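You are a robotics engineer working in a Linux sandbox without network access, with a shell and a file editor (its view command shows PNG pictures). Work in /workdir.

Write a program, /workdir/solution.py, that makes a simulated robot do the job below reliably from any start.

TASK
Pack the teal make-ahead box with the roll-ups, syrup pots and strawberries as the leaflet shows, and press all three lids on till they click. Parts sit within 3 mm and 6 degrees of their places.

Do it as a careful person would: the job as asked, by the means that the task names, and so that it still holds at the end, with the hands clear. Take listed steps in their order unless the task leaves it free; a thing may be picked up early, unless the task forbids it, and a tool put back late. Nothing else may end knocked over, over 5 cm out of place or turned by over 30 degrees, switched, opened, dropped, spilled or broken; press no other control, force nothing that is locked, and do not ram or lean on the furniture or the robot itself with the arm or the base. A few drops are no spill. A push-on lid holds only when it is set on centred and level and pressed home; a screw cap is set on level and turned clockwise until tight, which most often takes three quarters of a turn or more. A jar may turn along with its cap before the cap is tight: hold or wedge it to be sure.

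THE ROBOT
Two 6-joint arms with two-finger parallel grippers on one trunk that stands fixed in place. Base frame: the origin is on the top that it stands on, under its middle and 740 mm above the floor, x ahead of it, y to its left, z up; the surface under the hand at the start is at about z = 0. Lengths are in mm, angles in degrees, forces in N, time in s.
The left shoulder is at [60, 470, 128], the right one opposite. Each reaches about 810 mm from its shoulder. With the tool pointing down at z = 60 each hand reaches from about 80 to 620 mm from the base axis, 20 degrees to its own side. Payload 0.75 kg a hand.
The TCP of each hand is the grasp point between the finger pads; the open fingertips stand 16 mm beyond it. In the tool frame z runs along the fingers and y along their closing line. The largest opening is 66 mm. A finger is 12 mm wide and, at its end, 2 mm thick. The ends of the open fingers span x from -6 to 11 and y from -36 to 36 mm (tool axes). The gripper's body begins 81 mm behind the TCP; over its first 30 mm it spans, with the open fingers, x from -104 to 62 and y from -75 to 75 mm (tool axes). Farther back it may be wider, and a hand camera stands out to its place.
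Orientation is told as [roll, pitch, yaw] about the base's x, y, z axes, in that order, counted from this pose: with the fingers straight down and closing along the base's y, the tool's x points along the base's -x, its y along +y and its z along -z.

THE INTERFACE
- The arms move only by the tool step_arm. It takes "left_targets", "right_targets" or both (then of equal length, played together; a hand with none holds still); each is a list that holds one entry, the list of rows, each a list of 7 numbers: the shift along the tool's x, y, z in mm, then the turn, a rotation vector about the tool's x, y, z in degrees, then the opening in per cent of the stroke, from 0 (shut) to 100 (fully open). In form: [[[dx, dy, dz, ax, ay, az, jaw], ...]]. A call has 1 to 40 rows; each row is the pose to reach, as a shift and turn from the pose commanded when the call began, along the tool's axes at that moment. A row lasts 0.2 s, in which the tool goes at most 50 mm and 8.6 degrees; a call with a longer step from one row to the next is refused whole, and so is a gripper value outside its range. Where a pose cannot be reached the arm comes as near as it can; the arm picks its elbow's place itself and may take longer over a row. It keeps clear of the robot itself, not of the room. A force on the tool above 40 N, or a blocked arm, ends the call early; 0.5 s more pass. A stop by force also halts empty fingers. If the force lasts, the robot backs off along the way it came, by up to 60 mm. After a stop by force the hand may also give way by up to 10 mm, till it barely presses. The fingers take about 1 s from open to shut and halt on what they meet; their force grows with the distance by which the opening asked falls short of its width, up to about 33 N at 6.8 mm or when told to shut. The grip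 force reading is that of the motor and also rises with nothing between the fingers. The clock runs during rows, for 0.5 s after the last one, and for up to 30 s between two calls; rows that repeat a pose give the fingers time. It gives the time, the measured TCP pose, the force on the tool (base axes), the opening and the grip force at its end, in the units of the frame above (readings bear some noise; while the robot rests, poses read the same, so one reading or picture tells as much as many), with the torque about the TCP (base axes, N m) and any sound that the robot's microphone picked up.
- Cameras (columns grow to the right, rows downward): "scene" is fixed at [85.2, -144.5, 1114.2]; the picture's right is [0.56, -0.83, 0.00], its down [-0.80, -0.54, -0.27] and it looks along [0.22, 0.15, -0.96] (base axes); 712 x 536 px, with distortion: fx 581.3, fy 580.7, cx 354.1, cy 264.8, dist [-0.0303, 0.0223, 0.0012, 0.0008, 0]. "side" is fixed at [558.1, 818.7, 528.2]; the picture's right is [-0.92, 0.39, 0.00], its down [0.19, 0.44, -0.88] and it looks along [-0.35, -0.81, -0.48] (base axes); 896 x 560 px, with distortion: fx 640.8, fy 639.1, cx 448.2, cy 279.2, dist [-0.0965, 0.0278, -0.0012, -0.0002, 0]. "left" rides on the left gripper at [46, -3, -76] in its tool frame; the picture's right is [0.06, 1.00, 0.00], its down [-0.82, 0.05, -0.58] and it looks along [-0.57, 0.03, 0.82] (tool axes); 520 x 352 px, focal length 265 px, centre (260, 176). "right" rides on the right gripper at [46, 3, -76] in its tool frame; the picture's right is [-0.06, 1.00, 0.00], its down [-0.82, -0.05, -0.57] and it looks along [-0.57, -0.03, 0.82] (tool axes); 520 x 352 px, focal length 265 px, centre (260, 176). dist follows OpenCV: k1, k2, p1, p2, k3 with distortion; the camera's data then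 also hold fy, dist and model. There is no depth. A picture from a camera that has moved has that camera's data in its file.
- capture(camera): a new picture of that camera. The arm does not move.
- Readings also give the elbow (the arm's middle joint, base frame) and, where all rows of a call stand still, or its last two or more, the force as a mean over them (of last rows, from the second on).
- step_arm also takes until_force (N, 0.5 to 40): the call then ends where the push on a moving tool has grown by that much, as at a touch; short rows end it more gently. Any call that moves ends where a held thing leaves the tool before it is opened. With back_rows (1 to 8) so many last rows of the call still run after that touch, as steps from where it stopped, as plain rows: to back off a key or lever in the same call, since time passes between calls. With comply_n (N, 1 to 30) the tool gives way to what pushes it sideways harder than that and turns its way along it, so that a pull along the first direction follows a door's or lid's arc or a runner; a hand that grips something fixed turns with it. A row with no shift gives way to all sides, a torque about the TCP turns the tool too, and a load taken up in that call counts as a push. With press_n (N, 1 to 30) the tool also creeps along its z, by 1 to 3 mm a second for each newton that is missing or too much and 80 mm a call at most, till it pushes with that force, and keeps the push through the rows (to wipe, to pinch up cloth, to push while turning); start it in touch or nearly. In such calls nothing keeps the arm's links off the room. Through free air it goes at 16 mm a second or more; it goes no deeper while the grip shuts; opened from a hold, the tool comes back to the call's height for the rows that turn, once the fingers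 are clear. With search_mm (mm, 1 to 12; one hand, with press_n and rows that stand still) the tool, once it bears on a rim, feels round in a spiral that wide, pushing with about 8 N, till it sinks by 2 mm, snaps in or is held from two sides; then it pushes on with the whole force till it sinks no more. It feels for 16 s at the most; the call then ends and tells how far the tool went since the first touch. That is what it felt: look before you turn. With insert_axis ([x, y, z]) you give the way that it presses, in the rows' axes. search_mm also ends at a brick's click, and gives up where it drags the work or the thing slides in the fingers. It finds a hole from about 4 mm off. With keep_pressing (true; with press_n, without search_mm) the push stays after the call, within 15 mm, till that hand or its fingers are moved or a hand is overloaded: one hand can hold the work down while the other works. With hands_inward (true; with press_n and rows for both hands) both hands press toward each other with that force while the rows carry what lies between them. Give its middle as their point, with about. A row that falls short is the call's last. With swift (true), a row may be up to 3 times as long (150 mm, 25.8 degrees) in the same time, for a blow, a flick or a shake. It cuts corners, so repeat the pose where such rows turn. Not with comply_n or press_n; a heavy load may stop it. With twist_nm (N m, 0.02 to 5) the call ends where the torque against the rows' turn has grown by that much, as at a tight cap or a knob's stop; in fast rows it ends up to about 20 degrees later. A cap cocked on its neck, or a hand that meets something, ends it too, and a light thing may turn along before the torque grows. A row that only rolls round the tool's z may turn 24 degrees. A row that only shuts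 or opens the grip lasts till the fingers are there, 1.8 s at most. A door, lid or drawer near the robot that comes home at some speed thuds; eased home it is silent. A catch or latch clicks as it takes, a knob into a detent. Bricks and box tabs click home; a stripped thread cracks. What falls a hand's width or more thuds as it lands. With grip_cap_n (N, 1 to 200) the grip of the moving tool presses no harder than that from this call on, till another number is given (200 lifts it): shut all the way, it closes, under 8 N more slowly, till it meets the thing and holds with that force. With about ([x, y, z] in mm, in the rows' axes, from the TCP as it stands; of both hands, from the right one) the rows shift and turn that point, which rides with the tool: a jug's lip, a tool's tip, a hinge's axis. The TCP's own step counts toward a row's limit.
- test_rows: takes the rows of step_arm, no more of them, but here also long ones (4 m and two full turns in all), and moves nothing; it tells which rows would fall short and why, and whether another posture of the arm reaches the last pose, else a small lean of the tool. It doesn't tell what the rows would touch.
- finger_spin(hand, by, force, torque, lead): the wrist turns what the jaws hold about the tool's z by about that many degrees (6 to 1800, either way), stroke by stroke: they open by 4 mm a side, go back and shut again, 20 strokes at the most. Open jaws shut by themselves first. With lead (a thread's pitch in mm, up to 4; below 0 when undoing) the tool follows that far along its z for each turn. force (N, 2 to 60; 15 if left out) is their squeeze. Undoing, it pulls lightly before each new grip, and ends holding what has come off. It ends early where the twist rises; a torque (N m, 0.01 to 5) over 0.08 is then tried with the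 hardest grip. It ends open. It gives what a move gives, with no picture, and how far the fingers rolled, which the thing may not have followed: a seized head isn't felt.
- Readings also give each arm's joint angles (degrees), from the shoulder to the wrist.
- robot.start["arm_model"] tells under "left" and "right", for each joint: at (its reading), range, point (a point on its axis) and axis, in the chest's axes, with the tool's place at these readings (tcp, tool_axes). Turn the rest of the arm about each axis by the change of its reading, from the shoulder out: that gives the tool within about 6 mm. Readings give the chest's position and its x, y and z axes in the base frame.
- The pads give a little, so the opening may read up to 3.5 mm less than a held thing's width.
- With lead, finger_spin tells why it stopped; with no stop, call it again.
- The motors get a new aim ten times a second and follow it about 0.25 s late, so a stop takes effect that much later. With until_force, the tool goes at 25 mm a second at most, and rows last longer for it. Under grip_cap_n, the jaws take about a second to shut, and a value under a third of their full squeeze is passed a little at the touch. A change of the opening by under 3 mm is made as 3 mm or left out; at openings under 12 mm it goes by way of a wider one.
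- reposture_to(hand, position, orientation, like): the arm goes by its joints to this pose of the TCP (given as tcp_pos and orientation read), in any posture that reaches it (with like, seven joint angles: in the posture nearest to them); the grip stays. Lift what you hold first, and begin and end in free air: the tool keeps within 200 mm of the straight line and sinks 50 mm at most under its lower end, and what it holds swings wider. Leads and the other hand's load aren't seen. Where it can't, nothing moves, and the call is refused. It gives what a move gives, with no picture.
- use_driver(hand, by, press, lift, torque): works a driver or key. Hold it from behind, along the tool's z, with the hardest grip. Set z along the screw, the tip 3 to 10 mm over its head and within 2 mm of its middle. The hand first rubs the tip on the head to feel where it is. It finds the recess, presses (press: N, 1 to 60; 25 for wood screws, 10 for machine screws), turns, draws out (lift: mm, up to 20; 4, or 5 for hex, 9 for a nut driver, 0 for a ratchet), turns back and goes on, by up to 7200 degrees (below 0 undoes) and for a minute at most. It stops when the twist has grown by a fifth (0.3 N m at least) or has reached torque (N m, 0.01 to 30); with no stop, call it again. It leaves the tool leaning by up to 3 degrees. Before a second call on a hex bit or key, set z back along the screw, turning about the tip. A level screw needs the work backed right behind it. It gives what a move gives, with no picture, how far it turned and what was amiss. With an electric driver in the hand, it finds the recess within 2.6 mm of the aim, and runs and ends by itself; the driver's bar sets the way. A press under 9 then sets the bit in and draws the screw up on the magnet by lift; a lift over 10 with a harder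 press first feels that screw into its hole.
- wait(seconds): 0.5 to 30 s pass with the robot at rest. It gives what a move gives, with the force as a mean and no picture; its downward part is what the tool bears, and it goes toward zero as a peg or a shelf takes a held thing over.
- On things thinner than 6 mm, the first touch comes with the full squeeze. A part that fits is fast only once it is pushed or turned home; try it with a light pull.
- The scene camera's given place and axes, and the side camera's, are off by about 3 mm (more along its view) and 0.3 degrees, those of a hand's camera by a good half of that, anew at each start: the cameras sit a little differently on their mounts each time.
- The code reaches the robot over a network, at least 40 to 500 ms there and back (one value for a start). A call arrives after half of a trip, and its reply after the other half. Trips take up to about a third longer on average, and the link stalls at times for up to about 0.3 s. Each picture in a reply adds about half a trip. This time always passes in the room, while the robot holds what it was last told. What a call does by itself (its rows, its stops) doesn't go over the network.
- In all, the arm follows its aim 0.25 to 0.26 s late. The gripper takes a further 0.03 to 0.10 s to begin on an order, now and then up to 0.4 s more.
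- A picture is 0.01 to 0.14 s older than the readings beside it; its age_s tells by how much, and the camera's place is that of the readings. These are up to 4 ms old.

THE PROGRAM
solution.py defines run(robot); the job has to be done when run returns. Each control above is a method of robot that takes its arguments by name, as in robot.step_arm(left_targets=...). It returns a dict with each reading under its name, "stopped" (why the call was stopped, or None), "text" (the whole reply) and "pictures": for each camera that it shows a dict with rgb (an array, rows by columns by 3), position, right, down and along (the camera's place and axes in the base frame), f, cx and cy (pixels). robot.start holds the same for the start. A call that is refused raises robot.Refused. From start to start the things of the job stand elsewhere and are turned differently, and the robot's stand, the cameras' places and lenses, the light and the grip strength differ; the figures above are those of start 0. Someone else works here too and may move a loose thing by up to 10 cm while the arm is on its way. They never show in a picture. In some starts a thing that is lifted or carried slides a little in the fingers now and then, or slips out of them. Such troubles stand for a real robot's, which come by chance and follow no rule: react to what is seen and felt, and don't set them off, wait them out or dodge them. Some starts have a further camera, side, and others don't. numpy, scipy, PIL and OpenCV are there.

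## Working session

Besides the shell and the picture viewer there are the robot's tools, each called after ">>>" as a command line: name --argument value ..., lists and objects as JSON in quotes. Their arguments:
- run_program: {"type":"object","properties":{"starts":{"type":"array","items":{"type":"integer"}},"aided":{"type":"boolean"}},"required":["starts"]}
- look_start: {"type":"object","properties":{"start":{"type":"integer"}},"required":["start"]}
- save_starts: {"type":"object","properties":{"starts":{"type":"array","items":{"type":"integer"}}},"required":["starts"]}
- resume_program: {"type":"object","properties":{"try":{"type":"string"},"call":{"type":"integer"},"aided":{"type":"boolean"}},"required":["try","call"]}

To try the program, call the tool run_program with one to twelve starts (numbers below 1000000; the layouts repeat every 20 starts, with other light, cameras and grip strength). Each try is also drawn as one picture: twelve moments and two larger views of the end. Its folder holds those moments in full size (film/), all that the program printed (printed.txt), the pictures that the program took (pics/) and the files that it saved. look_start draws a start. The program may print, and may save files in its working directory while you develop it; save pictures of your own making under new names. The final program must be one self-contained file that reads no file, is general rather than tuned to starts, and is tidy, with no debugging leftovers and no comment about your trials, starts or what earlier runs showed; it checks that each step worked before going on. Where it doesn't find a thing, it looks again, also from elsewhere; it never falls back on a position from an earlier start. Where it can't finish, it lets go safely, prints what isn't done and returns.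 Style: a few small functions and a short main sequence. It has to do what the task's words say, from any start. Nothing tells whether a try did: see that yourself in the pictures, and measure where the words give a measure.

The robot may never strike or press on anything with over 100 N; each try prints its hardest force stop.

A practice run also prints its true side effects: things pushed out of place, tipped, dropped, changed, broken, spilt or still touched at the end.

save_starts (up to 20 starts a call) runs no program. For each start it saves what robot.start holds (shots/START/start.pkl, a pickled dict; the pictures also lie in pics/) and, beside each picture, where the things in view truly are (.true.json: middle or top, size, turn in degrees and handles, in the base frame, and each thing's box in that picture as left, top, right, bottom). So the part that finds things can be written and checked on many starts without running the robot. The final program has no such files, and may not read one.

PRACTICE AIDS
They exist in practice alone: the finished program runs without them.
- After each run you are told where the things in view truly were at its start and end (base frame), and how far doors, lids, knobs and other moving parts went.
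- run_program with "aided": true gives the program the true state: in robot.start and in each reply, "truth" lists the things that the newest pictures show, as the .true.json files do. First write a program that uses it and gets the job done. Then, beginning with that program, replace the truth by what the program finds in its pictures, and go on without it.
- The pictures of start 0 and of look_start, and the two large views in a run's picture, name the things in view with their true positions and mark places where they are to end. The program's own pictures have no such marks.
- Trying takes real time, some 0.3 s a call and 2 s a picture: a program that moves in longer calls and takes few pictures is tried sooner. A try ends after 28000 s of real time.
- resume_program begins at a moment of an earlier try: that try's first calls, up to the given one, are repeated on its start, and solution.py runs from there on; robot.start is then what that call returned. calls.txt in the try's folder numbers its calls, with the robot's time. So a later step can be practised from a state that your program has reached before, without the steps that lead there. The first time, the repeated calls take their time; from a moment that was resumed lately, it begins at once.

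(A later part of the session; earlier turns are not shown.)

View /workdir/w/scenes0.png

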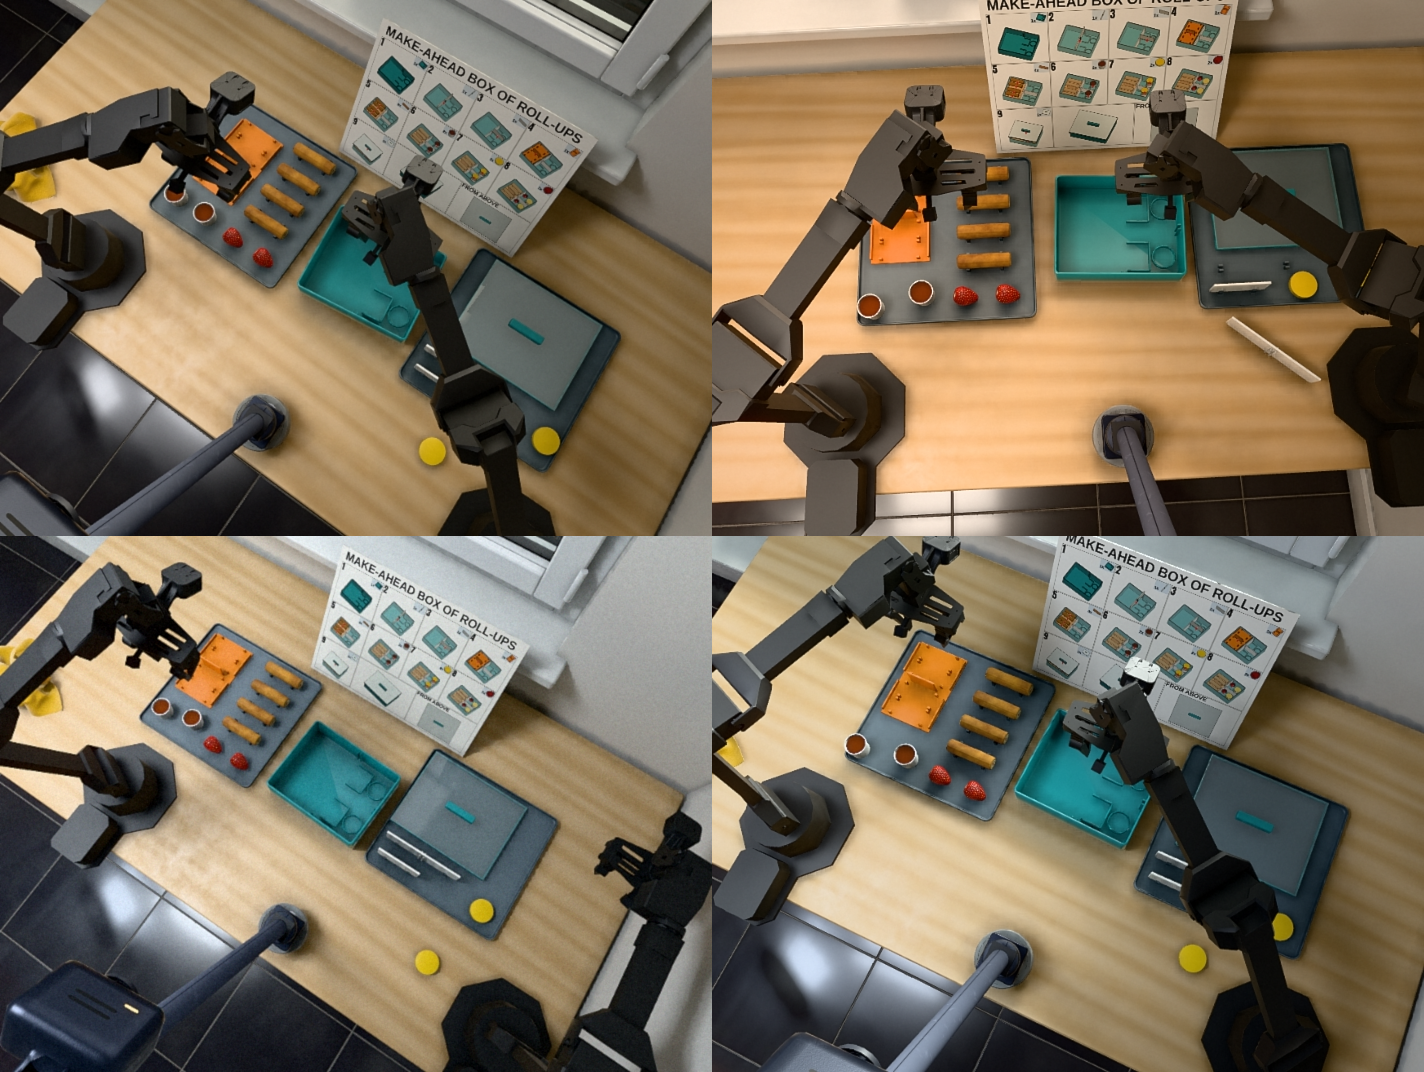

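```bash
cd /workdir; python3 -c "
import pickle,json,glob,cv2,numpy as np
L={}
for s in range(20):
    T={}
    for f in glob.glob(f'shots/{s}/pics/*.true.json'):
        for t in json.load(open(f))['things']:
            T[(t['name'],tuple(t['centre']))]=t
    for k in sorted(T): L.setdefault(k[0],{}).setdefault(s,[]).append('(%d,%d,%d|%d)'%(*T[k]['centre'],T[k]['yaw']))
for n in L:
    print(n)
    print('  '+'; '.join(f'{s}:'+''.join(v) for s,v in L[n].items()))
"
```

```text
french toast roll-up
  0:(316,225,22|-90)(372,225,22|-90)(428,225,22|-90)(484,225,22|-90); 1:(316,225,22|-90)(372,225,22|-90)(428,225,22|-90)(484,225,22|-90); 2:(306,334,22|-90)(362,334,22|-90)(418,334,22|-90)(474,334,22|-90); 3:(316,225,22|-90)(372,225,22|-90)(428,225,22|-90)(484,225,22|-90); 4:(316,225,22|-90)(372,225,22|-90)(428,225,22|-90)(484,225,22|-90); 5:(318,225,22|-90)(374,225,22|-90)(430,225,22|-90)(485,254,22|108); 6:(307,225,22|-87)(363,229,22|-86)(419,232,22|-87)(475,236,22|-86); 7:(309,325,22|-89)(365,326,22|-89)(420,327,22|-89)(476,328,22|-89); 8:(316,225,22|-90)(372,225,22|-90)(428,225,22|-90)(484,225,22|-90); 9:(316,325,22|-90)(372,325,22|-90)(428,325,22|-90)(484,325,22|-90); 10:(316,275,22|-90)(372,275,22|-90)(428,275,22|-90)(484,275,22|-90); 11:(313,242,22|-89)(369,243,22|-89)(425,244,22|-89)(481,245,22|-89); 12:(316,225,22|-90)(372,225,22|-90)(428,225,22|-90)(484,225,22|-90); 13:(316,225,22|-90)(372,225,22|-90)(428,225,22|-90)(484,225,22|-90); 14:(316,325,22|-90)(372,325,22|-90)(428,325,22|-90)(484,325,22|-90); 15:(316,225,22|-90)(372,225,22|-90)(428,225,22|-90)(484,225,22|-90); 16:(316,325,22|-90)(372,325,22|-90)(428,325,22|-90)(484,325,22|-90); 17:(316,225,22|-90)(372,225,22|-90)(428,225,22|-90)(484,225,22|-90); 18:(316,325,22|-90)(372,325,22|-90)(428,325,22|-90)(484,325,22|-90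); 19:(316,225,22|-90)(372,225,22|-90)(428,225,22|-90)(484,225,22|-90)
garnish strawberry
  0:(253,185,21|-90)(253,260,21|-90); 1:(253,185,21|-90)(253,260,21|-90); 2:(244,294,21|-90)(244,369,21|-90); 3:(253,185,21|-90)(253,260,21|-90); 4:(253,185,21|-90)(253,260,21|-90); 5:(253,185,21|-90)(253,260,21|-90); 6:(242,256,21|-86)(247,181,21|-86); 7:(245,359,21|-89)(246,284,21|-89); 8:(253,185,21|-90)(253,260,21|-90); 9:(253,285,21|-90)(253,360,21|-90); 10:(253,235,21|-90)(253,310,21|-90); 11:(250,275,21|-89)(251,201,21|-89); 12:(253,185,21|-90)(253,260,21|-90); 13:(253,185,21|-90)(253,260,21|-90); 14:(253,285,21|-90)(253,360,21|-90); 15:(253,185,21|-90)(253,260,21|-90); 16:(253,285,21|-90)(253,360,21|-90); 17:(253,185,21|-90)(253,260,21|-90); 18:(253,285,21|-90)(253,360,21|-90); 19:(253,185,21|-90)(253,260,21|-90)
long divider
  0:(283,-260,27|-90); 1:(130,-268,23|-130); 2:(283,-160,27|-90); 3:(283,-260,27|-90); 4:(283,-260,27|-90); 5:(283,-260,27|-90); 6:(112,-264,23|-69); 7:(283,-160,27|-90); 8:(283,-260,27|-90); 9:(283,-160,27|-90); 10:(283,-210,27|-90); 11:(283,-260,27|-90); 12:(283,-260,27|-90); 13:(283,-260,27|-90); 14:(283,-160,27|-90); 15:(283,-260,27|-90); 16:(283,-160,27|-90); 17:(205,-293,23|92); 18:(162,-201,23|-113); 19:(283,-260,27|-90)
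make-ahead box
  0:(344,-11,28|-83); 1:(362,-19,28|-93); 2:(314,85,28|-93); 3:(363,-5,28|-92); 4:(337,-18,28|-92); 5:(294,-12,28|-5); 6:(367,-14,28|-90); 7:(305,90,28|-14); 8:(363,-12,28|-23); 9:(328,100,28|-89); 10:(344,45,28|-88); 11:(372,-2,28|-97); 12:(266,-33,28|-7); 13:(271,-3,28|164); 14:(345,90,28|-90); 15:(336,-10,28|-84); 16:(338,88,28|-96); 17:(348,-4,28|-1); 18:(339,92,28|7); 19:(299,-30,28|3)
make-ahead box leaflet
  0:(630,-10,133|-90)
make-ahead box lid
  0:(415,-315,18|-90); 1:(415,-315,18|-90); 2:(411,-180,18|89); 3:(415,-315,18|-90); 4:(415,-315,18|-90); 5:(415,-315,18|-90); 6:(415,-315,18|-90); 7:(415,-215,18|-90); 8:(415,-315,18|-90); 9:(415,-215,18|-90); 10:(415,-265,18|-90); 11:(415,-315,18|-90); 12:(415,-315,18|-90); 13:(415,-315,18|-90); 14:(415,-215,18|-90); 15:(415,-315,18|-90); 16:(415,-215,18|-90); 17:(415,-315,18|-90); 18:(415,-215,18|-90); 19:(415,-315,18|-90)
roll-up rack
  0:(395,359,24|87); 1:(410,380,24|-90); 2:(400,489,24|-90); 3:(410,380,24|-90); 4:(399,349,25|-87); 5:(410,380,24|-90); 6:(392,386,24|-86); 7:(400,482,24|-89); 8:(410,380,24|-90); 9:(418,449,25|-97); 10:(410,430,24|-90); 11:(405,398,24|-89); 12:(410,380,24|-90); 13:(410,380,24|-90); 14:(410,480,24|-90); 15:(410,380,24|-90); 16:(410,480,24|-90); 17:(410,380,24|-90); 18:(410,480,24|-90); 19:(410,380,24|-90)
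short divider
  0:(243,-225,27|-90); 1:(243,-225,27|-90); 2:(243,-125,27|-90); 3:(243,-225,27|-90); 4:(243,-225,27|-90); 5:(243,-225,27|-90); 6:(243,-225,27|-90); 7:(243,-125,27|-90); 8:(243,-225,27|-90); 9:(243,-125,27|-90); 10:(243,-175,27|-90); 11:(243,-225,27|-90); 12:(243,-225,27|-90); 13:(243,-225,27|-90); 14:(243,-125,27|-90); 15:(243,-225,27|-90); 16:(243,-125,27|-90); 17:(243,-225,27|-90); 18:(243,-125,27|-90); 19:(243,-225,27|-90)
syrup pot
  0:(260,335,21|-90)(260,410,21|-90); 1:(240,425,21|82)(260,335,21|-90); 2:(250,519,21|-90)(266,442,21|-26); 3:(239,432,21|-100)(260,335,21|-90); 4:(260,335,21|-90)(269,432,21|171); 5:(260,335,21|-90)(260,410,21|-90); 6:(240,406,21|-86)(264,330,21|-148); 7:(258,528,21|100)(265,439,21|130); 8:(260,335,21|-90)(260,410,21|-90); 9:(260,435,21|-90)(260,510,21|-90); 10:(260,385,21|-90)(260,460,21|-90); 11:(254,426,21|-89)(275,364,21|-61); 12:(260,335,21|-90)(260,410,21|-90); 13:(260,335,21|-90)(260,410,21|-90); 14:(260,435,21|-90)(260,510,21|-90); 15:(254,420,21|-49)(260,335,21|-90); 16:(260,435,21|-90)(281,517,21|-117); 17:(260,335,21|-90)(260,410,21|-90); 18:(260,435,21|-90)(260,510,21|-90); 19:(260,335,21|-90)(260,410,21|-90)
syrup pot lid
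  0:(132,-285,5|85)(264,-447,9|-79); 1:(245,-345,9|-90)(261,-447,9|12); 2:(104,-283,5|-76)(255,-325,9|-90); 3:(139,-303,5|36)(255,-425,9|-90); 4:(109,-269,5|-92)(255,-425,9|-90); 5:(112,-308,5|-100)(255,-425,9|-90); 6:(245,-345,9|-90)(272,-441,9|-143); 7:(113,-170,5|-68)(276,-324,9|73); 8:(54,-272,5|47)(255,-425,9|-90); 9:(140,-298,5|-79)(255,-325,9|-90); 10:(68,-238,5|120)(249,-389,9|156); 11:(59,-339,5|138)(266,-430,9|-121); 12:(135,-312,5|-47)(255,-425,9|-90); 13:(99,-278,5|-92)(267,-443,9|-103); 14:(74,-246,5|179)(255,-325,9|-90); 15:(132,-354,5|161)(255,-425,9|-90); 16:(75,-299,5|-66)(247,-334,9|-33); 17:(100,-339,5|-159)(255,-425,9|-90); 18:(245,-245,9|-90)(255,-325,9|-90); 19:(94,-338,5|-48)(255,-425,9|-90)
roll-up tray
  1:(365,295,9|-90); 3:(365,295,9|-90); 4:(365,295,9|-90); 5:(365,295,9|-90); 6:(352,298,9|-86); 7:(357,396,9|-89); 8:(365,295,9|-90); 9:(365,395,9|-90); 10:(365,345,9|-90); 11:(361,313,9|-89); 12:(365,295,9|-90); 13:(365,295,9|-90); 14:(365,395,9|-90); 15:(365,295,9|-90); 16:(365,395,9|-90); 17:(365,295,9|-90); 18:(365,395,9|-90); 19:(365,295,9|-90)
box lid tray
  2:(365,-215,8|-90)
```

View /workdir/w/scenes1.png

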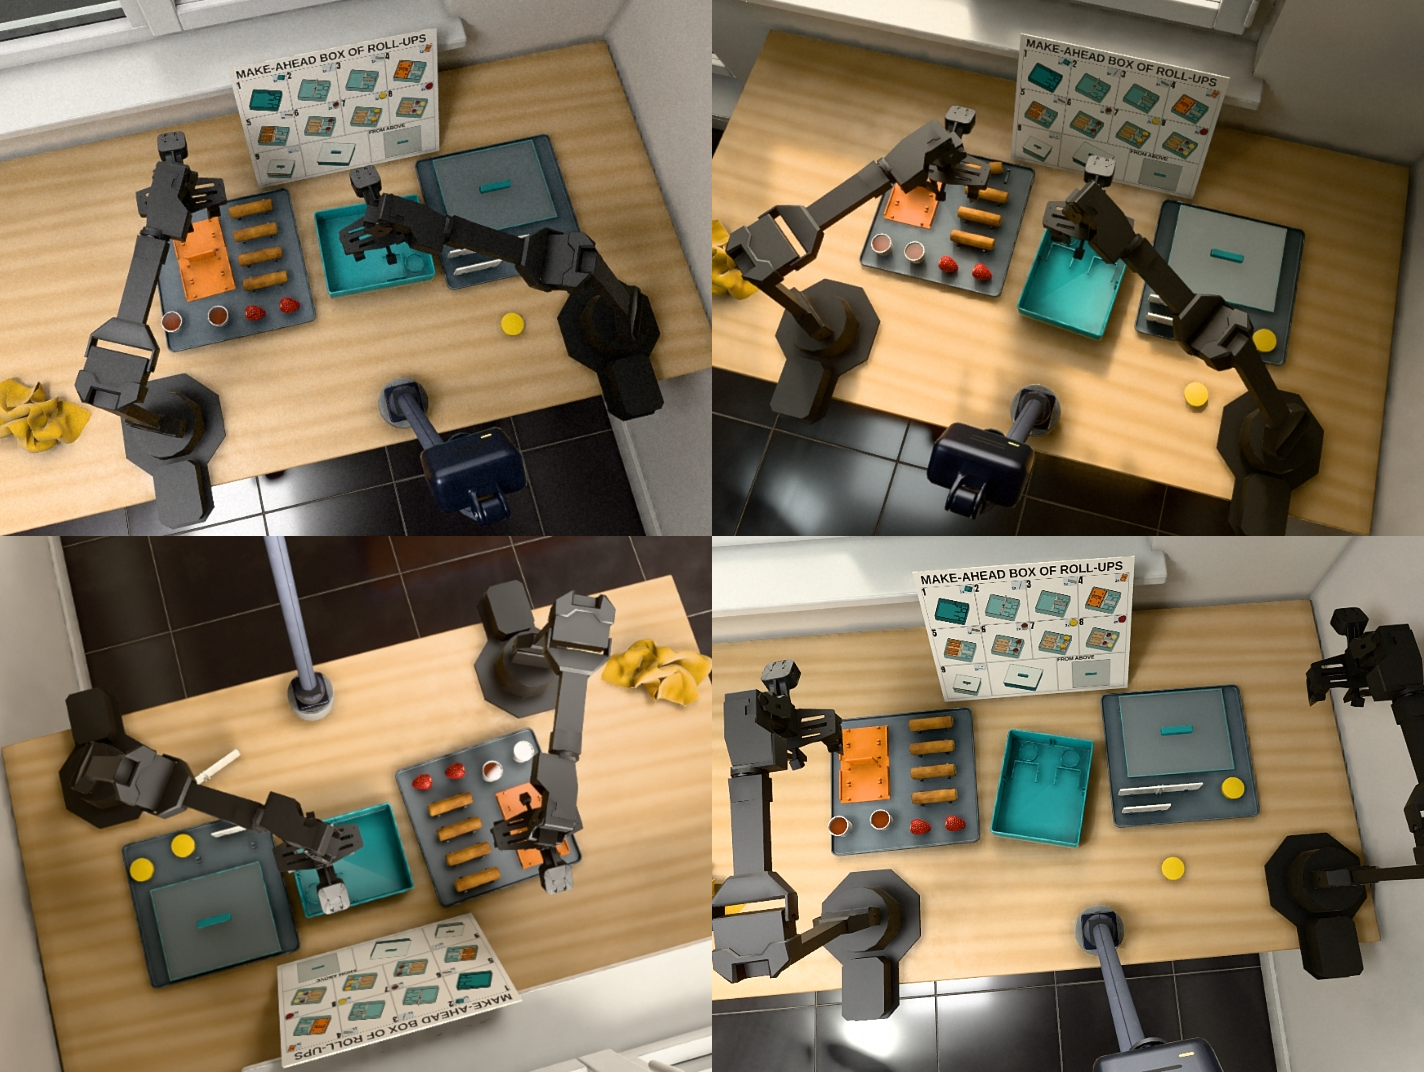

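View /workdir/w/scenes2.png

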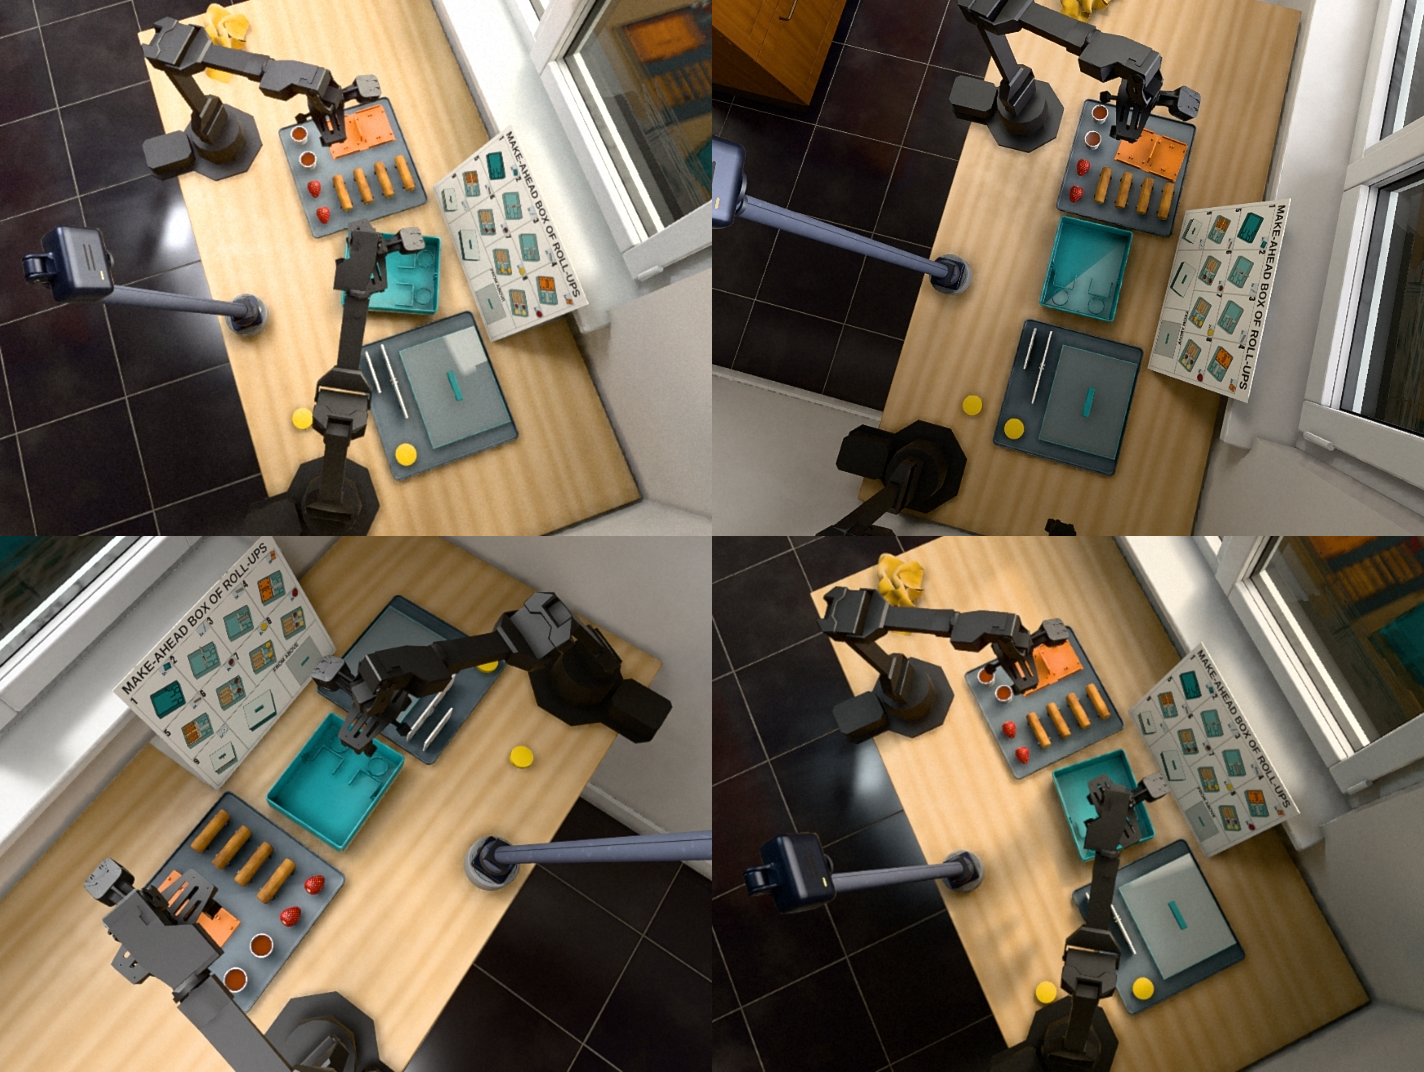

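>>> look_start --start 7

```text
clock: 0.0
left_tcp_pos: [349.1, 474.4, 251.1]
left_orientation: [0.0, 0.7, -0.2]
left_contact_force: [-0.3, -0.1, -0.1]
left_torque: [-0.03, 0.02, 0.0]
left_opening: 66.0
left_grasp_force: 0.1
left_joint angles: [-0.9, -12.7, 0.0, 99.4, 0.0, 94.1, -1.1]
left_elbow: [52.0, 470.1, 433.9]
right_tcp_pos: [395.7, -469.6, 203.2]
right_orientation: [-0.1, 0.8, 0.0]
right_contact_force: [-0.1, -0.3, 0.0]
right_torque: [0.01, 0.0, -0.03]
right_opening: 66.0
right_grasp_force: 0.0
right_joint angles: [0.1, -3.8, 0.0, 99.2, -0.1, 85.4, 0.1]
right_elbow: [100.0, -470.2, 431.1]
chest position: [0.1, 0.3, 127.9]
chest axes: [[1.0, 0.0, 0.0], [0.0, 1.0, 0.0], [0.0, 0.0, 1.0]]
pictures: runs/002_start7/pics/000_scene.png, runs/002_start7/pics/000_right.png, runs/002_start7/pics/000_left.png, runs/002_start7/pics/000_side.png
```

View /workdir/runs/002_start7/pics/000_side.png

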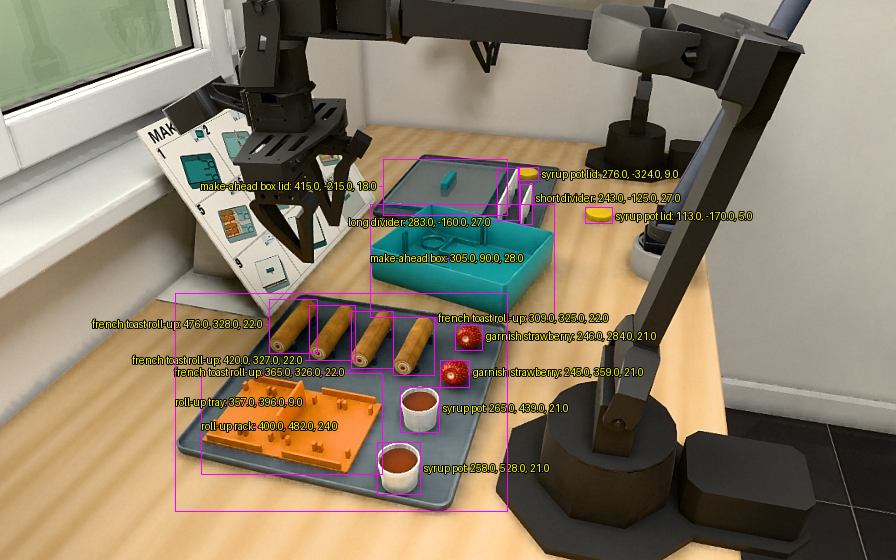

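```bash
cd /workdir; ls runs runs/*; python3 -c "
import pickle,cv2
for s in range(20):
    d=pickle.load(open(f'shots/{s}/start.pkl','rb'))
    p=d['pictures']['side']; print(s,p['position'],p['f'],p['rgb'].shape, d['pictures']['left'].keys() if s==0 else '')
"
```

```text
runs:
002_start7

runs/002_start7:
pics
0 [558.1 818.7 528.2] 640.8 (560, 896, 3) dict_keys(['position', 'right', 'down', 'along', 'f', 'cx', 'cy', 'age_s', 'rgb'])
1 [-103.2  843.5  420.1] 691.2 (560, 896, 3) 
2 [-659.4 1973.   794.5] 691.2 (560, 896, 3) 
3 [ 87.2 911.2 494.3] 691.2 (560, 896, 3) 
4 [-368.  1475.4  824. ] 691.2 (560, 896, 3) 
5 [-298.1 1076.7  673.7] 691.2 (560, 896, 3) 
6 [-396.2  598.8  523.5] 691.2 (560, 896, 3) 
7 [ 88.6 951.3 515.4] 647.1 (560, 896, 3) 
8 [ 56.4 907.  404.9] 691.2 (560, 896, 3) 
9 [-74.  909.3 424.3] 635.3 (560, 896, 3) 
10 [-208.1  802.5  484.3] 691.2 (560, 896, 3) 
11 [-107.6 1201.8  552.3] 691.2 (560, 896, 3) 
12 [ 59.8 922.7 324.1] 691.2 (560, 896, 3) 
13 [183.6 894.8 456.5] 691.2 (560, 896, 3) 
14 [114.  960.1 443.2] 603.6 (560, 896, 3) 
15 [618.3 875.5 421.2] 691.2 (560, 896, 3) 
16 [  93.6 1012.6  385.5] 661.7 (560, 896, 3) 
17 [-279.1 1142.5  520.2] 691.2 (560, 896, 3) 
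18 [ 51.6 933.  492.4] 664.9 (560, 896, 3) 
19 [147.7 938.4 340.9] 691.2 (560, 896, 3) 
```

```bash
mkdir -p /workdir/dev; cd /workdir; cat > dev/exlib.py <<'EOF'
import numpy as np, pickle, time
from scipy.spatial.transform import Rotation as Rot
R0 = np.diag([-1., 1., -1.])
def rpy(o): return Rot.from_euler('xyz', o, degrees=True).as_matrix() @ R0
LOG = []
class Arm:
    def __init__(s, robot, side):
        s.robot, s.side = robot, side
        s.r = robot.start
        s.p, s.R = s.pos(), s.rot()
        s.jaw = 100 * s.r[side + '_opening'] / 66
    def pos(s): return np.array(s.r[s.side + '_tcp_pos'])
    def rot(s): return rpy(s.r[s.side + '_orientation'])
    def rows(s, p, R, jaw, step=40, turn=8):
        d = s.R.T @ (p - s.p); w = Rot.from_matrix(s.R.T @ R).as_rotvec(degrees=True)
        n = int(max(1, np.ceil(np.linalg.norm(d) / step), np.ceil(np.linalg.norm(w) / turn)))
        return [[*(d * k / n), *(w * k / n), jaw] for k in range(1, n + 1)]
    def go(s, p=None, o=None, jaw=None, step=40, hold=0, tag='', **kw):
        p = s.p if p is None else np.array(p, float); R = s.R if o is None else (rpy(o) if np.ndim(o) == 1 else o)
        if jaw is not None: s.jaw = jaw
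        rows = s.rows(p, R, s.jaw, step); rows += rows[-1:] * hold
        s.r = s.robot.step_arm(**{s.side + '_targets': [[[float(v) for v in r] for r in rows]]}, **kw)
        s.p, s.R = p, R
        LOG.append(dict(kind='go', side=s.side, tag=tag, p=p, R=R, r=s.r))
        e = Rot.from_matrix(s.rot() @ R.T).as_rotvec(degrees=True)
        print(tag, s.side, 't', s.r['clock'], 'cmd', p.round(1), 'err', (s.pos() - p).round(1), e.round(1), 'F', s.r[s.side + '_contact_force'], 'open', s.r[s.side + '_opening'], s.r['stopped'], list(s.r.get('pictures', {})))
        return s.r
    def snap(s, tag='', cam=None):
        r = s.robot.capture(camera=cam or s.side)
        LOG.append(dict(kind='snap', side=s.side, tag=tag, p=s.p, R=s.R, r=r))
        return r
def save(): pickle.dump(LOG, open('log.pkl', 'wb'))
EOF
cat > dev/ex1.py <<'EOF'
def run(robot):
    L, R = Arm(robot, 'left'), Arm(robot, 'right')
    r = L.go([300, 400, 260], [0, 0, 0]); print(r['text'])
    R.go([395, -300, 260], [0, 0, 0])
    r = R.snap('scene', 'scene'); print(r['text'], r.keys())
    for y in (-30, 90, 210):
        R.go([440, y, 260], [0, -20, 0], hold=2); R.snap('leaf')
        R.go([450, y, 170], [0, -15, 0], hold=2); R.snap('leaf')
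    R.go([340, 90, 200], [0, 0, 0])
    for p, o in [([330, 90, 200], [0, 25, 0]), ([330, 90, 140], [0, 25, 0]), ([330, 90, 110], [0, 0, 0]), ([330, 90, 110], [0, 10, 60]), ([330, 90, 110], [0, 10, 120])]:
        R.go(p, o, hold=2); R.snap('box')
    R.go([300, -150, 200], [0, 0, 0])
    for p, o in [([250, -150, 110], [0, 0, 0]), ([200, -150, 80], [0, -10, 0]), ([400, -215, 160], [0, 20, 0]), ([340, -215, 80], [0, 0, 0]), ([250, -324, 70], [0, 0, 0])]:
        R.go(p, o, hold=2); R.snap('lid')
    for p, o in [([390, 482, 150], [0, 20, 0]), ([340, 482, 90], [0, 0, 0]), ([380, 482, 100], [0, 10, -70]),([380, 326, 100], [0, 10, 0]), ([260, 326, 80], [0, 10, 0]),([260, 440, 80], [0, 10, 0])]:
        L.go(p, o, hold=2); L.snap('food')
    save()
EOF
cat dev/exlib.py dev/ex1.py > solution.py
```

```text
(no output)
```

>>> run_program --starts '[7]' --aided true

```text
start 7: the program ran to its end; ended at 56 s after 49 calls; force stops 1, the hardest at 56 N; side effects: none; picture: runs/003_start7/film.png
truly, at the start (base frame, mm): make-ahead box middle [305.0, 90.0, 28.0], turned -14.0 degrees; long divider middle [283.0, -160.0, 27.0], turned -90.0 degrees; short divider middle [243.0, -125.0, 27.0], turned -90.0 degrees; roll-up rack middle [400.0, 482.0, 24.0], turned -89.0 degrees; french toast roll-up middle [476.0, 328.0, 22.0], turned -89.0 degrees; french toast roll-up middle [420.0, 327.0, 22.0], turned -89.0 degrees; french toast roll-up middle [365.0, 326.0, 22.0], turned -89.0 degrees; french toast roll-up middle [309.0, 325.0, 22.0], turned -89.0 degrees; syrup pot middle [258.0, 528.0, 21.0], turned 100.0 degrees; garnish strawberry middle [245.0, 359.0, 21.0], turned -89.0 degrees; syrup pot middle [265.0, 439.0, 21.0], turned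 130.0 degrees; garnish strawberry middle [246.0, 284.0, 21.0], turned -89.0 degrees; syrup pot lid middle [113.0, -170.0, 5.0], turned -68.0 degrees; syrup pot lid middle [276.0, -324.0, 9.0], turned 73.0 degrees; make-ahead box lid middle [415.0, -215.0, 18.0], turned -90.0 degrees; roll-up tray middle [357.0, 396.0, 9.0], turned -89.0 degrees
truly, at the end (base frame, mm): make-ahead box middle [284.0, 85.0, 28.0], turned -20.0 degrees; long divider middle [287.0, -192.0, 27.0], turned -65.0 degrees; short divider middle [235.0, -177.0, 27.0], turned -65.0 degrees; roll-up rack middle [400.0, 482.0, 24.0], turned -89.0 degrees; french toast roll-up middle [476.0, 328.0, 22.0], turned -89.0 degrees; french toast roll-up middle [420.0, 327.0, 22.0], turned -89.0 degrees; french toast roll-up middle [365.0, 326.0, 22.0], turned -89.0 degrees; french toast roll-up middle [309.0, 325.0, 22.0], turned -89.0 degrees; syrup pot middle [258.0, 528.0, 21.0], turned 100.0 degrees; garnish strawberry middle [245.0, 359.0, 21.0], turned -89.0 degrees; syrup pot middle [265.0, 439.0, 21.0], turned 130.0 degrees; garnish strawberry middle [246.0, 284.0, 21.0], turned -89.0 degrees; syrup pot lid middle [113.0, -170.0, 5.0], turned -68.0 degrees; syrup pot lid middle [351.0, -343.0, 9.0], turned 98.0 degrees; make-ahead box lid middle [436.0, -184.0, 18.0], turned -65.0 degrees; roll-up tray middle [357.0, 396.0, 9.0], turned -89.0 degrees
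]
 right t 18.4 cmd [330.  90. 200.] err [ -11.  -220.8 -121.2] [-0.9  9.6  0.3] F [-2.5, -2.8, -0.4] open 66.0 None []
 right t 20.2 cmd [330.  90. 140.] err [ -18.8 -219.8 -115.5] [-0.4  9.3  0.1] F [0.5, -0.1, 1.0] open 66.0 None []
 right t 21.9 cmd [330.  90. 110.] err [ -20.4 -220.9  -84. ] [ 0.2 18.  -4. ] F [-2.5, -2.5, 0.7] open 66.0 stopped in row 5 (right hand): the force on the tool passed its limit at 56 N (the readings are from after the stop); the commanded pose is now the measured one []
 right t 24.8 cmd [330.  90. 110.] err [ -17.5 -218.4  -77. ] [ -2.1  16.9 -21.6] F [3.1, 2.8, 2.2] open 65.7 stopped in row 10 (right hand): the arm was blocked (hand on something outside); the commanded pose is now the measured one []
 right t 26.7 cmd [330.  90. 110.] err [ -14.3 -221.7  -73.8] [ -9.9  14.2 -75.1] F [-0.6, -1.1, -0.5] open 66.0 stopped in row 5 (right hand): the arm was blocked (hand on something outside); the commanded pose is now the measured one []
 right t 30.9 cmd [ 300. -150.  200.] err [-191.1  -10.6  -14.4] [-10.8  14.5 -75.5] F [0.9, 1.7, 0.0] open 66.0 None []
 right t 32.6 cmd [ 250. -150.  110.] err [-178.1   38.2   -0.4] [ -9.7  14.3 -75. ] F [-0.3, -0.7, 0.6] open 66.0 None []
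 right t 34.3 cmd [ 200. -150.   80.] err [-148.6   84.3    3.4] [ -9.8  14.3 -75.4] F [-0.3, -3.4, -0.6] open 66.0 None []
 right t 36.5 cmd [ 400. -215.  160.] err [-341.4   -6.3  -25.1] [-16.7   7.  -74. ] F [0.3, -0.8, -1.5] open 66.0 stopped in row 7 (right hand): the arm was blocked (upper arm on something outside); the commanded pose is now the measured one []
 right t 38.5 cmd [ 340. -215.   80.] err [-316.9   42.5  -21.3] [-15.8   7.6 -73.8] F [-0.9, -2.0, 0.1] open 66.0 None []
 right t 40.6 cmd [ 250. -324.   70.] err [-353.7  210.     0.9] [-15.5   7.  -73.7] F [0.9, -2.3, 0.5] open 66.0 None []
 left t 43.0 cmd [390. 482. 150.] err [-0.1 -0.6 -0.9] [ 0.   0.2 -0.1] F [-2.6, 0.5, 0.0] open 66.0 None []
 left t 45.0 cmd [340. 482.  90.] err [ 2.1 -0.3 -0.8] [ 0.   0.6 -0.3] F [2.5, -0.4, 0.8] open 66.0 None []
 left t 48.2 cmd [380. 482. 100.] err [-2.3  0.  -1.2] [-0.1  0.3  0.3] F [-1.6, -0.4, -0.4] open 66.0 None []
 left t 51.4 cmd [380. 326. 100.] err [-1.6  1.3 -1.7] [ 0.4  0.2 -0.4] F [-2.5, 0.8, -1.2] open 66.0 None []
 left t 53.5 cmd [260. 326.  80.] err [ 2.3  0.7 -1.5] [ 0.6  0.4 -0.4] F [3.6, -0.7, 0.3] open 66.0 None []
 left t 55.5 cmd [260. 440.  80.] err [ 3.7 -1.3 -0.7] [-0.1  0.1 -0.1] F [3.1, 0.0, 0.2] open 66.0 None []
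```

```bash
cd /workdir; ls runs/003_start7; head -60 runs/003_start7/printed.txt | cut -c1-400
```

```text
calls.txt
film
film.png
log.pkl
pics
printed.txt
solution.py
 left t 1.3 cmd [300. 400. 260.] err [ 1.9 -0.3 -0.3] [ 0.   0.2 -0.1] F [2.8, -0.2, 1.1] open 66.0 None []
clock: 1.3
left_tcp_pos: [301.9, 399.7, 259.7]
left_orientation: [0.0, 0.2, -0.1]
left_contact_force: [2.8, -0.2, 1.1]
left_torque: [-0.08, -0.05, 0.0]
left_opening: 66.0
left_grasp_force: 0.0
left_joint angles: [16.2, -19.9, 0.0, 104.3, 0.0, 95.8, 16.0]
left_elbow: [15.9, 482.9, 430.0]
right_tcp_pos: [395.7, -469.6, 203.2]
right_orientation: [-0.1, 0.8, 0.0]
right_contact_force: [0.5, 0.0, -0.2]
right_torque: [0.03, 0.09, 0.03]
right_opening: 66.0
right_grasp_force: 0.1
right_joint angles: [0.1, -3.8, 0.0, 99.2, -0.1, 85.4, 0.1]
right_elbow: [100.0, -470.2, 431.1]
left joints allow a turn about the tool's z of: [190.0, -150.0]
chest position: [0.1, 0.3, 127.9]
chest axes: [[1.0, 0.0, 0.0], [0.0, 1.0, 0.0], [0.0, 0.0, 1.0]]
 right t 3.0 cmd [ 395. -300.  260.] err [-2.5 -0.3 -1.3] [-0.1  0.1  0.2] F [-2.5, -1.5, -2.5] open 66.0 None []
taken dict_keys(['stopped', 'text', 'taken', 'truth', 'pictures'])
 right t 5.5 cmd [440. -30. 260.] err [ -7.1 -34.2  -4.8] [-1.1  2.7  0.1] F [-1.1, -2.2, -1.1] open 66.0 None []
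 right t 7.7 cmd [450. -30. 170.] err [ -9.8 -34.  -15.9] [-1.7  3.   0.3] F [4.1, 6.1, 1.4] open 66.0 None []
 right t 9.1 cmd [440.  90. 260.] err [  -3.8 -123.3  -71.7] [-1.   6.2  0.1] F [-1.5, -1.7, -0.9] open 66.0 None []
 right t 11.1 cmd [450.  90. 170.] err [ -12.4 -123.8  -84.5] [-1.9  6.7  0.1] F [4.5, 4.5, 0.8] open 66.0 None []
 right t 12.4 cmd [440. 210. 260.] err [  -4.  -219.4 -147.1] [-1.3 10.5  0.3] F [-2.4, -2.0, -0.1] open 66.0 None []
 right t 14.4 cmd [450. 210. 170.] err [ -14.8 -221.4 -147.1] [-0.8  9.7 -0.7] F [4.8, 4.4, 2.7] open 66.0 None []
 right t 16.5 cmd [340.  90. 200.] err [ -11.  -219.4 -130.3] [-1.1 10.  -0. ] F [1.8, 2.2, -0.5] open 66.0 None []
 right t 18.4 cmd [330.  90. 200.] err [ -11.  -220.8 -121.2] [-0.9  9.6  0.3] F [-2.5, -2.8, -0.4] open 66.0 None []
 right t 20.2 cmd [330.  90. 140.] err [ -18.8 -219.8 -115.5] [-0.4  9.3  0.1] F [0.5, -0.1, 1.0] open 66.0 None []
 right t 21.9 cmd [330.  90. 110.] err [ -20.4 -220.9  -84. ] [ 0.2 18.  -4. ] F [-2.5, -2.5, 0.7] open 66.0 stopped in row 5 (right hand): the force on the tool passed its limit at 56 N (the readings are from after the stop); the commanded pose is now the measured one []
 right t 24.8 cmd [330.  90. 110.] err [ -17.5 -218.4  -77. ] [ -2.1  16.9 -21.6] F [3.1, 2.8, 2.2] open 65.7 stopped in row 10 (right hand): the arm was blocked (hand on something outside); the commanded pose is now the measured one []
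 right t 26.7 cmd [330.  90. 110.] err [ -14.3 -221.7  -73.8] [ -9.9  14.2 -75.1] F [-0.6, -1.1, -0.5] open 66.0 stopped in row 5 (right hand): the arm was blocked (hand on something outside); the commanded pose is now the measured one []
 right t 30.9 cmd [ 300. -150.  200.] err [-191.1  -10.6  -14.4] [-10.8  14.5 -75.5] F [0.9, 1.7, 0.0] open 66.0 None []
 right t 32.6 cmd [ 250. -150.  110.] err [-178.1   38.2   -0.4] [ -9.7  14.3 -75. ] F [-0.3, -0.7, 0.6] open 66.0 None []
 right t 34.3 cmd [ 200. -150.   80.] err [-148.6   84.3    3.4] [ -9.8  14.3 -75.4] F [-0.3, -3.4, -0.6] open 66.0 None []
 right t 36.5 cmd [ 400. -215.  160.] err [-341.4   -6.3  -25.1] [-16.7   7.  -74. ] F [0.3, -0.8, -1.5] open 66.0 stopped in row 7 (right hand): the arm was blocked (upper arm on something outside); the commanded pose is now the measured one []
 right t 38.5 cmd [ 340. -215.   80.] err [-316.9   42.5  -21.3] [-15.8   7.6 -73.8] F [-0.9, -2.0, 0.1] open 66.0 None []
 right t 40.6 cmd [ 250. -324.   70.] err [-353.7  210.     0.9] [-15.5   7.  -73.7] F [0.9, -2.3, 0.5] open 66.0 None []
 left t 43.0 cmd [390. 482. 150.] err [-0.1 -0.6 -0.9] [ 0.   0.2 -0.1] F [-2.6, 0.5, 0.0] open 66.0 None []
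 left t 45.0 cmd [340. 482.  90.] err [ 2.1 -0.3 -0.8] [ 0.   0.6 -0.3] F [2.5, -0.4, 0.8] open 66.0 None []
 left t 48.2 cmd [380. 482. 100.] err [-2.3  0.  -1.2] [-0.1  0.3  0.3] F [-1.6, -0.4, -0.4] open 66.0 None []
 left t 51.4 cmd [380. 326. 100.] err [-1.6  1.3 -1.7] [ 0.4  0.2 -0.4] F [-2.5, 0.8, -1.2] open 66.0 None []
 left t 53.5 cmd [260. 326.  80.] err [ 2.3  0.7 -1.5] [ 0.6  0.4 -0.4] F [3.6, -0.7, 0.3] open 66.0 None []
 left t 55.5 cmd [260. 440.  80.] err [ 3.7 -1.3 -0.7] [-0.1  0.1 -0.1] F [3.1, 0.0, 0.2] open 66.0 None []
```

```bash
cd /workdir; python3 -c "
import pickle
L=pickle.load(open('runs/003_start7/log.pkl','rb'))
print(L[3]['r']['text']); print(L[3]['r'].keys()); print(L[4]['r']['text'], L[4]['r']['taken']); print(L[4]['r']['truth'])
print({k:v for k,v in L[4]['r']['pictures']['right'].items() if k!='rgb'})
"; head -20 runs/003_start7/calls.txt | cut -c1-200
```

```text
clock: 5.5
left_tcp_pos: [300.9, 399.8, 259.5]
left_orientation: [0.1, 0.1, -0.1]
left_contact_force: [1.8, -0.3, 0.5]
left_torque: [-0.01, 0.03, -0.03]
left_opening: 66.0
left_grasp_force: 0.1
left_joint angles: [16.2, -20.1, 0.0, 104.5, 0.0, 95.8, 16.1]
left_elbow: [15.1, 482.9, 430.0]
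right_tcp_pos: [432.9, -64.2, 255.2]
right_orientation: [-1.1, -17.3, 0.5]
right_contact_force: [-1.1, -2.2, -1.1]
right_torque: [0.05, -0.05, 0.03]
right_opening: 66.0
right_grasp_force: 0.0
right_joint angles: [52.5, 45.2, 0.0, 15.0, -15.0, 109.2, 45.9]
right_elbow: [214.9, -268.0, 296.9]
right hand out of reach, approached as far as the arm can: row 7 (row 7: the arm is stretched; short by 36.0 mm and 3.0 degrees)
right joints allow a turn about the tool's z of: [130.0, -220.0]
chest position: [0.1, 0.3, 127.9]
chest axes: [[1.0, 0.0, 0.0], [0.0, 1.0, 0.0], [0.0, 0.0, 1.0]]
dict_keys(['stopped', 'text', 'clock', 'left_tcp_pos', 'left_orientation', 'left_contact_force', 'left_torque', 'left_opening', 'left_grasp_force', 'left_joint angles', 'left_elbow', 'right_tcp_pos', 'right_orientation', 'right_contact_force', 'right_torque', 'right_opening', 'right_grasp_force', 'right_joint angles', 'right_elbow', 'right hand out of reach, approached as far as the arm can', "right joints allow a turn about the tool's z of", 'chest position', 'chest axes', 'truth', 'pictures'])
taken 
[{'name': 'make-ahead box', 'centre': [305.0, 90.0, 28.0], 'size': [230.0, 186.0, 56.0], 'yaw': -14.0, 'tilt': 0, 'foot_top_z': [0.0, 56.0]}, {'name': 'long divider', 'centre': [283.0, -160.0, 27.0], 'size': [177.0, 12.0, 46.0], 'yaw': -90.0, 'tilt': 0, 'foot_top_z': [4.0, 50.0]}, {'name': 'short divider', 'centre': [243.0, -125.0, 27.0], 'size': [100.0, 4.0, 46.0], 'yaw': -90.0, 'tilt': 0, 'foot_top_z': [4.0, 50.0]}, {'name': 'roll-up rack', 'centre': [400.0, 482.0, 24.0], 'size': [108.0, 172.0, 40.0], 'yaw': -89.0, 'tilt': 0, 'foot_top_z': [4.0, 45.0]}, {'name': 'french toast roll-up', 'centre': [476.0, 328.0, 22.0], 'size': [95.0, 25.0, 26.0], 'yaw': -89.0, 'tilt': 6, 'foot_top_z': [8.0, 36.0]}, {'name':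 'french toast roll-up', 'centre': [420.0, 327.0, 22.0], 'size': [95.0, 25.0, 26.0], 'yaw': -89.0, 'tilt': 6, 'foot_top_z': [8.0, 36.0]}, {'name': 'french toast roll-up', 'centre': [365.0, 326.0, 22.0], 'size': [95.0, 25.0, 26.0], 'yaw': -89.0, 'tilt': 6, 'foot_top_z': [8.0, 36.0]}, {'name': 'french toast roll-up', 'centre': [309.0, 325.0, 22.0], 'size': [95.0, 25.0, 26.0], 'yaw': -89.0, 'tilt': 6, 'foot_top_z': [8.0, 36.0]}, {'name': 'syrup pot', 'centre': [258.0, 528.0, 21.0], 'size': [42.0, 42.0, 33.0], 'yaw': 100.0, 'tilt': 0, 'foot_top_z': [4.0, 37.0]}, {'name': 'garnish strawberry', 'centre': [245.0, 359.0, 21.0], 'size': [43.0, 33.0, 32.0], 'yaw': -89.0, 'tilt': 0, 'foot_top_z': [5.0, 37.0]}, {'name': 'syrup pot', 'centre': [265.0, 439.0, 21.0], 'size': [42.0, 42.0, 33.0], 'yaw': 130.0, 'tilt': 0, 'foot_top_z': [4.0, 38.0]}, {'name': 'garnish strawberry', 'centre': [246.0, 284.0, 21.0], 'size': [43.0, 33.0, 32.0], 'yaw': -89.0, 'tilt': 0, 'foot_top_z': [5.0, 37.0]}, {'name': 'syrup pot lid', 'centre': [113.0, -170.0, 5.0], 'size': [48.0, 48.0, 10.0], 'yaw': -68.0, 'tilt': 0, 'foot_top_z': [0.0, 11.0]}, {'name': 'syrup pot lid', 'centre': [276.0, -324.0, 9.0], 'size': [48.0, 48.0, 10.0], 'yaw': 73.0, 'tilt': 0, 'foot_top_z': [4.0, 15.0]}, {'name': 'make-ahead box lid', 'centre': [415.0, -215.0, 18.0], 'size': [237.0, 193.0, 27.0], 'yaw': -90.0, 'tilt': 0, 'foot_top_z': [4.0, 31.0]}, {'name': 'roll-up tray', 'centre': [357.0, 396.0, 9.0], 'size': [320.0, 310.0, 17.0], 'yaw': -89.0, 'tilt': 0, 'foot_top_z': [-1.0, 18.0]}]
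{'position': array([365.9, -60.2, 314.6]), 'right': array([0.056 , 0.9984, 0.0048]), 'down': array([ 0.6062, -0.0379,  0.7943]), 'along': array([ 0.7933, -0.0416, -0.6075]), 'f': 264.9, 'cx': 260.0, 'cy': 176.0, 'age_s': 0.029}
1 1.3 s step_arm
2 3.0 s step_arm
3 3.2 s capture
4 5.5 s step_arm
5 5.7 s capture
6 7.7 s step_arm
7 7.8 s capture
8 9.1 s step_arm
9 9.3 s capture
10 11.1 s step_arm
11 11.3 s capture
12 12.4 s step_arm
13 12.6 s capture
14 14.4 s step_arm
15 14.6 s capture
16 16.5 s step_arm
17 18.4 s step_arm
18 18.6 s capture
19 20.2 s step_arm
20 20.4 s capture
```

```bash
cd /workdir; cat > dev/kin_test.py <<'EOF'
import pickle, numpy as np
from scipy.spatial.transform import Rotation as Rot
np.set_printoptions(precision=2, suppress=True)
for s in (0,7):
  d=pickle.load(open(f'shots/{s}/start.pkl','rb'))
  for side in ('left','right'):
    m=d['arm_model'][side]
    P=np.array(m['point']+[m['tcp']]);A=np.array(m['axis']);T=np.array(m['tool_axes']).T
    for j in range(7):
        if np.linalg.norm(A[j])<.5: continue
        Rj=Rot.from_rotvec(-np.radians(m['at'][j])*A[j]/np.linalg.norm(A[j])).as_matrix()
        P[j+1:]=(P[j+1:]-P[j])@Rj.T+P[j];A[j+1:]=A[j+1:]@Rj.T;T=Rj@T
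    print(s,side);print(np.hstack([P[:7],A]),P[7]);print(T)
EOF
python3 dev/kin_test.py
```

```text
0 left
[[ 60.   470.   -48.     0.     0.    -1.  ]
 [ 60.   470.    -0.     0.     1.     0.  ]
 [ 60.   470.    -0.     0.     0.     0.  ]
 [119.61 470.   300.01   0.     1.     0.  ]
 [119.58 470.03 499.92   0.    -0.    -1.  ]
 [119.55 469.98 599.96   0.     1.    -0.  ]
 [119.49 470.   704.77   0.     0.    -1.  ]] [119.41 470.   799.68]
[[ 1.  0. -0.]
 [-0.  1. -0.]
 [ 0. -0.  1.]]
0 right
[[  60.   -470.    -48.      0.      0.      1.  ]
 [  60.   -470.     -0.      0.      1.      0.  ]
 [  60.   -470.     -0.      0.      0.      0.  ]
 [ 119.58 -469.99  300.04    0.      1.     -0.  ]
 [ 119.47 -469.99  499.97   -0.      0.      1.  ]
 [ 119.47 -469.97  600.04    0.      1.     -0.  ]
 [ 119.45 -469.96  704.84    0.      0.      1.  ]] [ 119.39 -469.98  799.85]
[[ 1. -0. -0.]
 [ 0.  1.  0.]
 [ 0. -0.  1.]]
7 left
[[ 60.   470.   -48.     0.     0.    -1.  ]
 [ 60.   470.     0.    -0.     1.     0.  ]
 [ 60.   470.     0.     0.     0.     0.  ]
 [119.61 470.02 300.03  -0.     1.    -0.  ]
 [119.66 469.98 499.99  -0.     0.    -1.  ]
 [119.63 469.97 599.97  -0.     1.     0.  ]
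 [119.6  470.01 704.77  -0.     0.    -1.  ]] [119.51 469.95 799.78]
[[ 1.  0. -0.]
 [-0.  1. -0.]
 [ 0.  0.  1.]]
7 right
[[  60.   -470.    -48.      0.      0.      1.  ]
 [  60.   -470.      0.     -0.      1.      0.  ]
 [  60.   -470.      0.      0.      0.      0.  ]
 [ 119.5  -469.98  300.04   -0.      1.     -0.  ]
 [ 119.51 -470.    500.04    0.      0.      1.  ]
 [ 119.46 -470.01  600.08   -0.      1.      0.  ]
 [ 119.45 -470.05  704.89    0.     -0.      1.  ]] [ 119.37 -470.01  799.9 ]
[[ 1. -0. -0.]
 [ 0.  1. -0.]
 [ 0.  0.  1.]]
```

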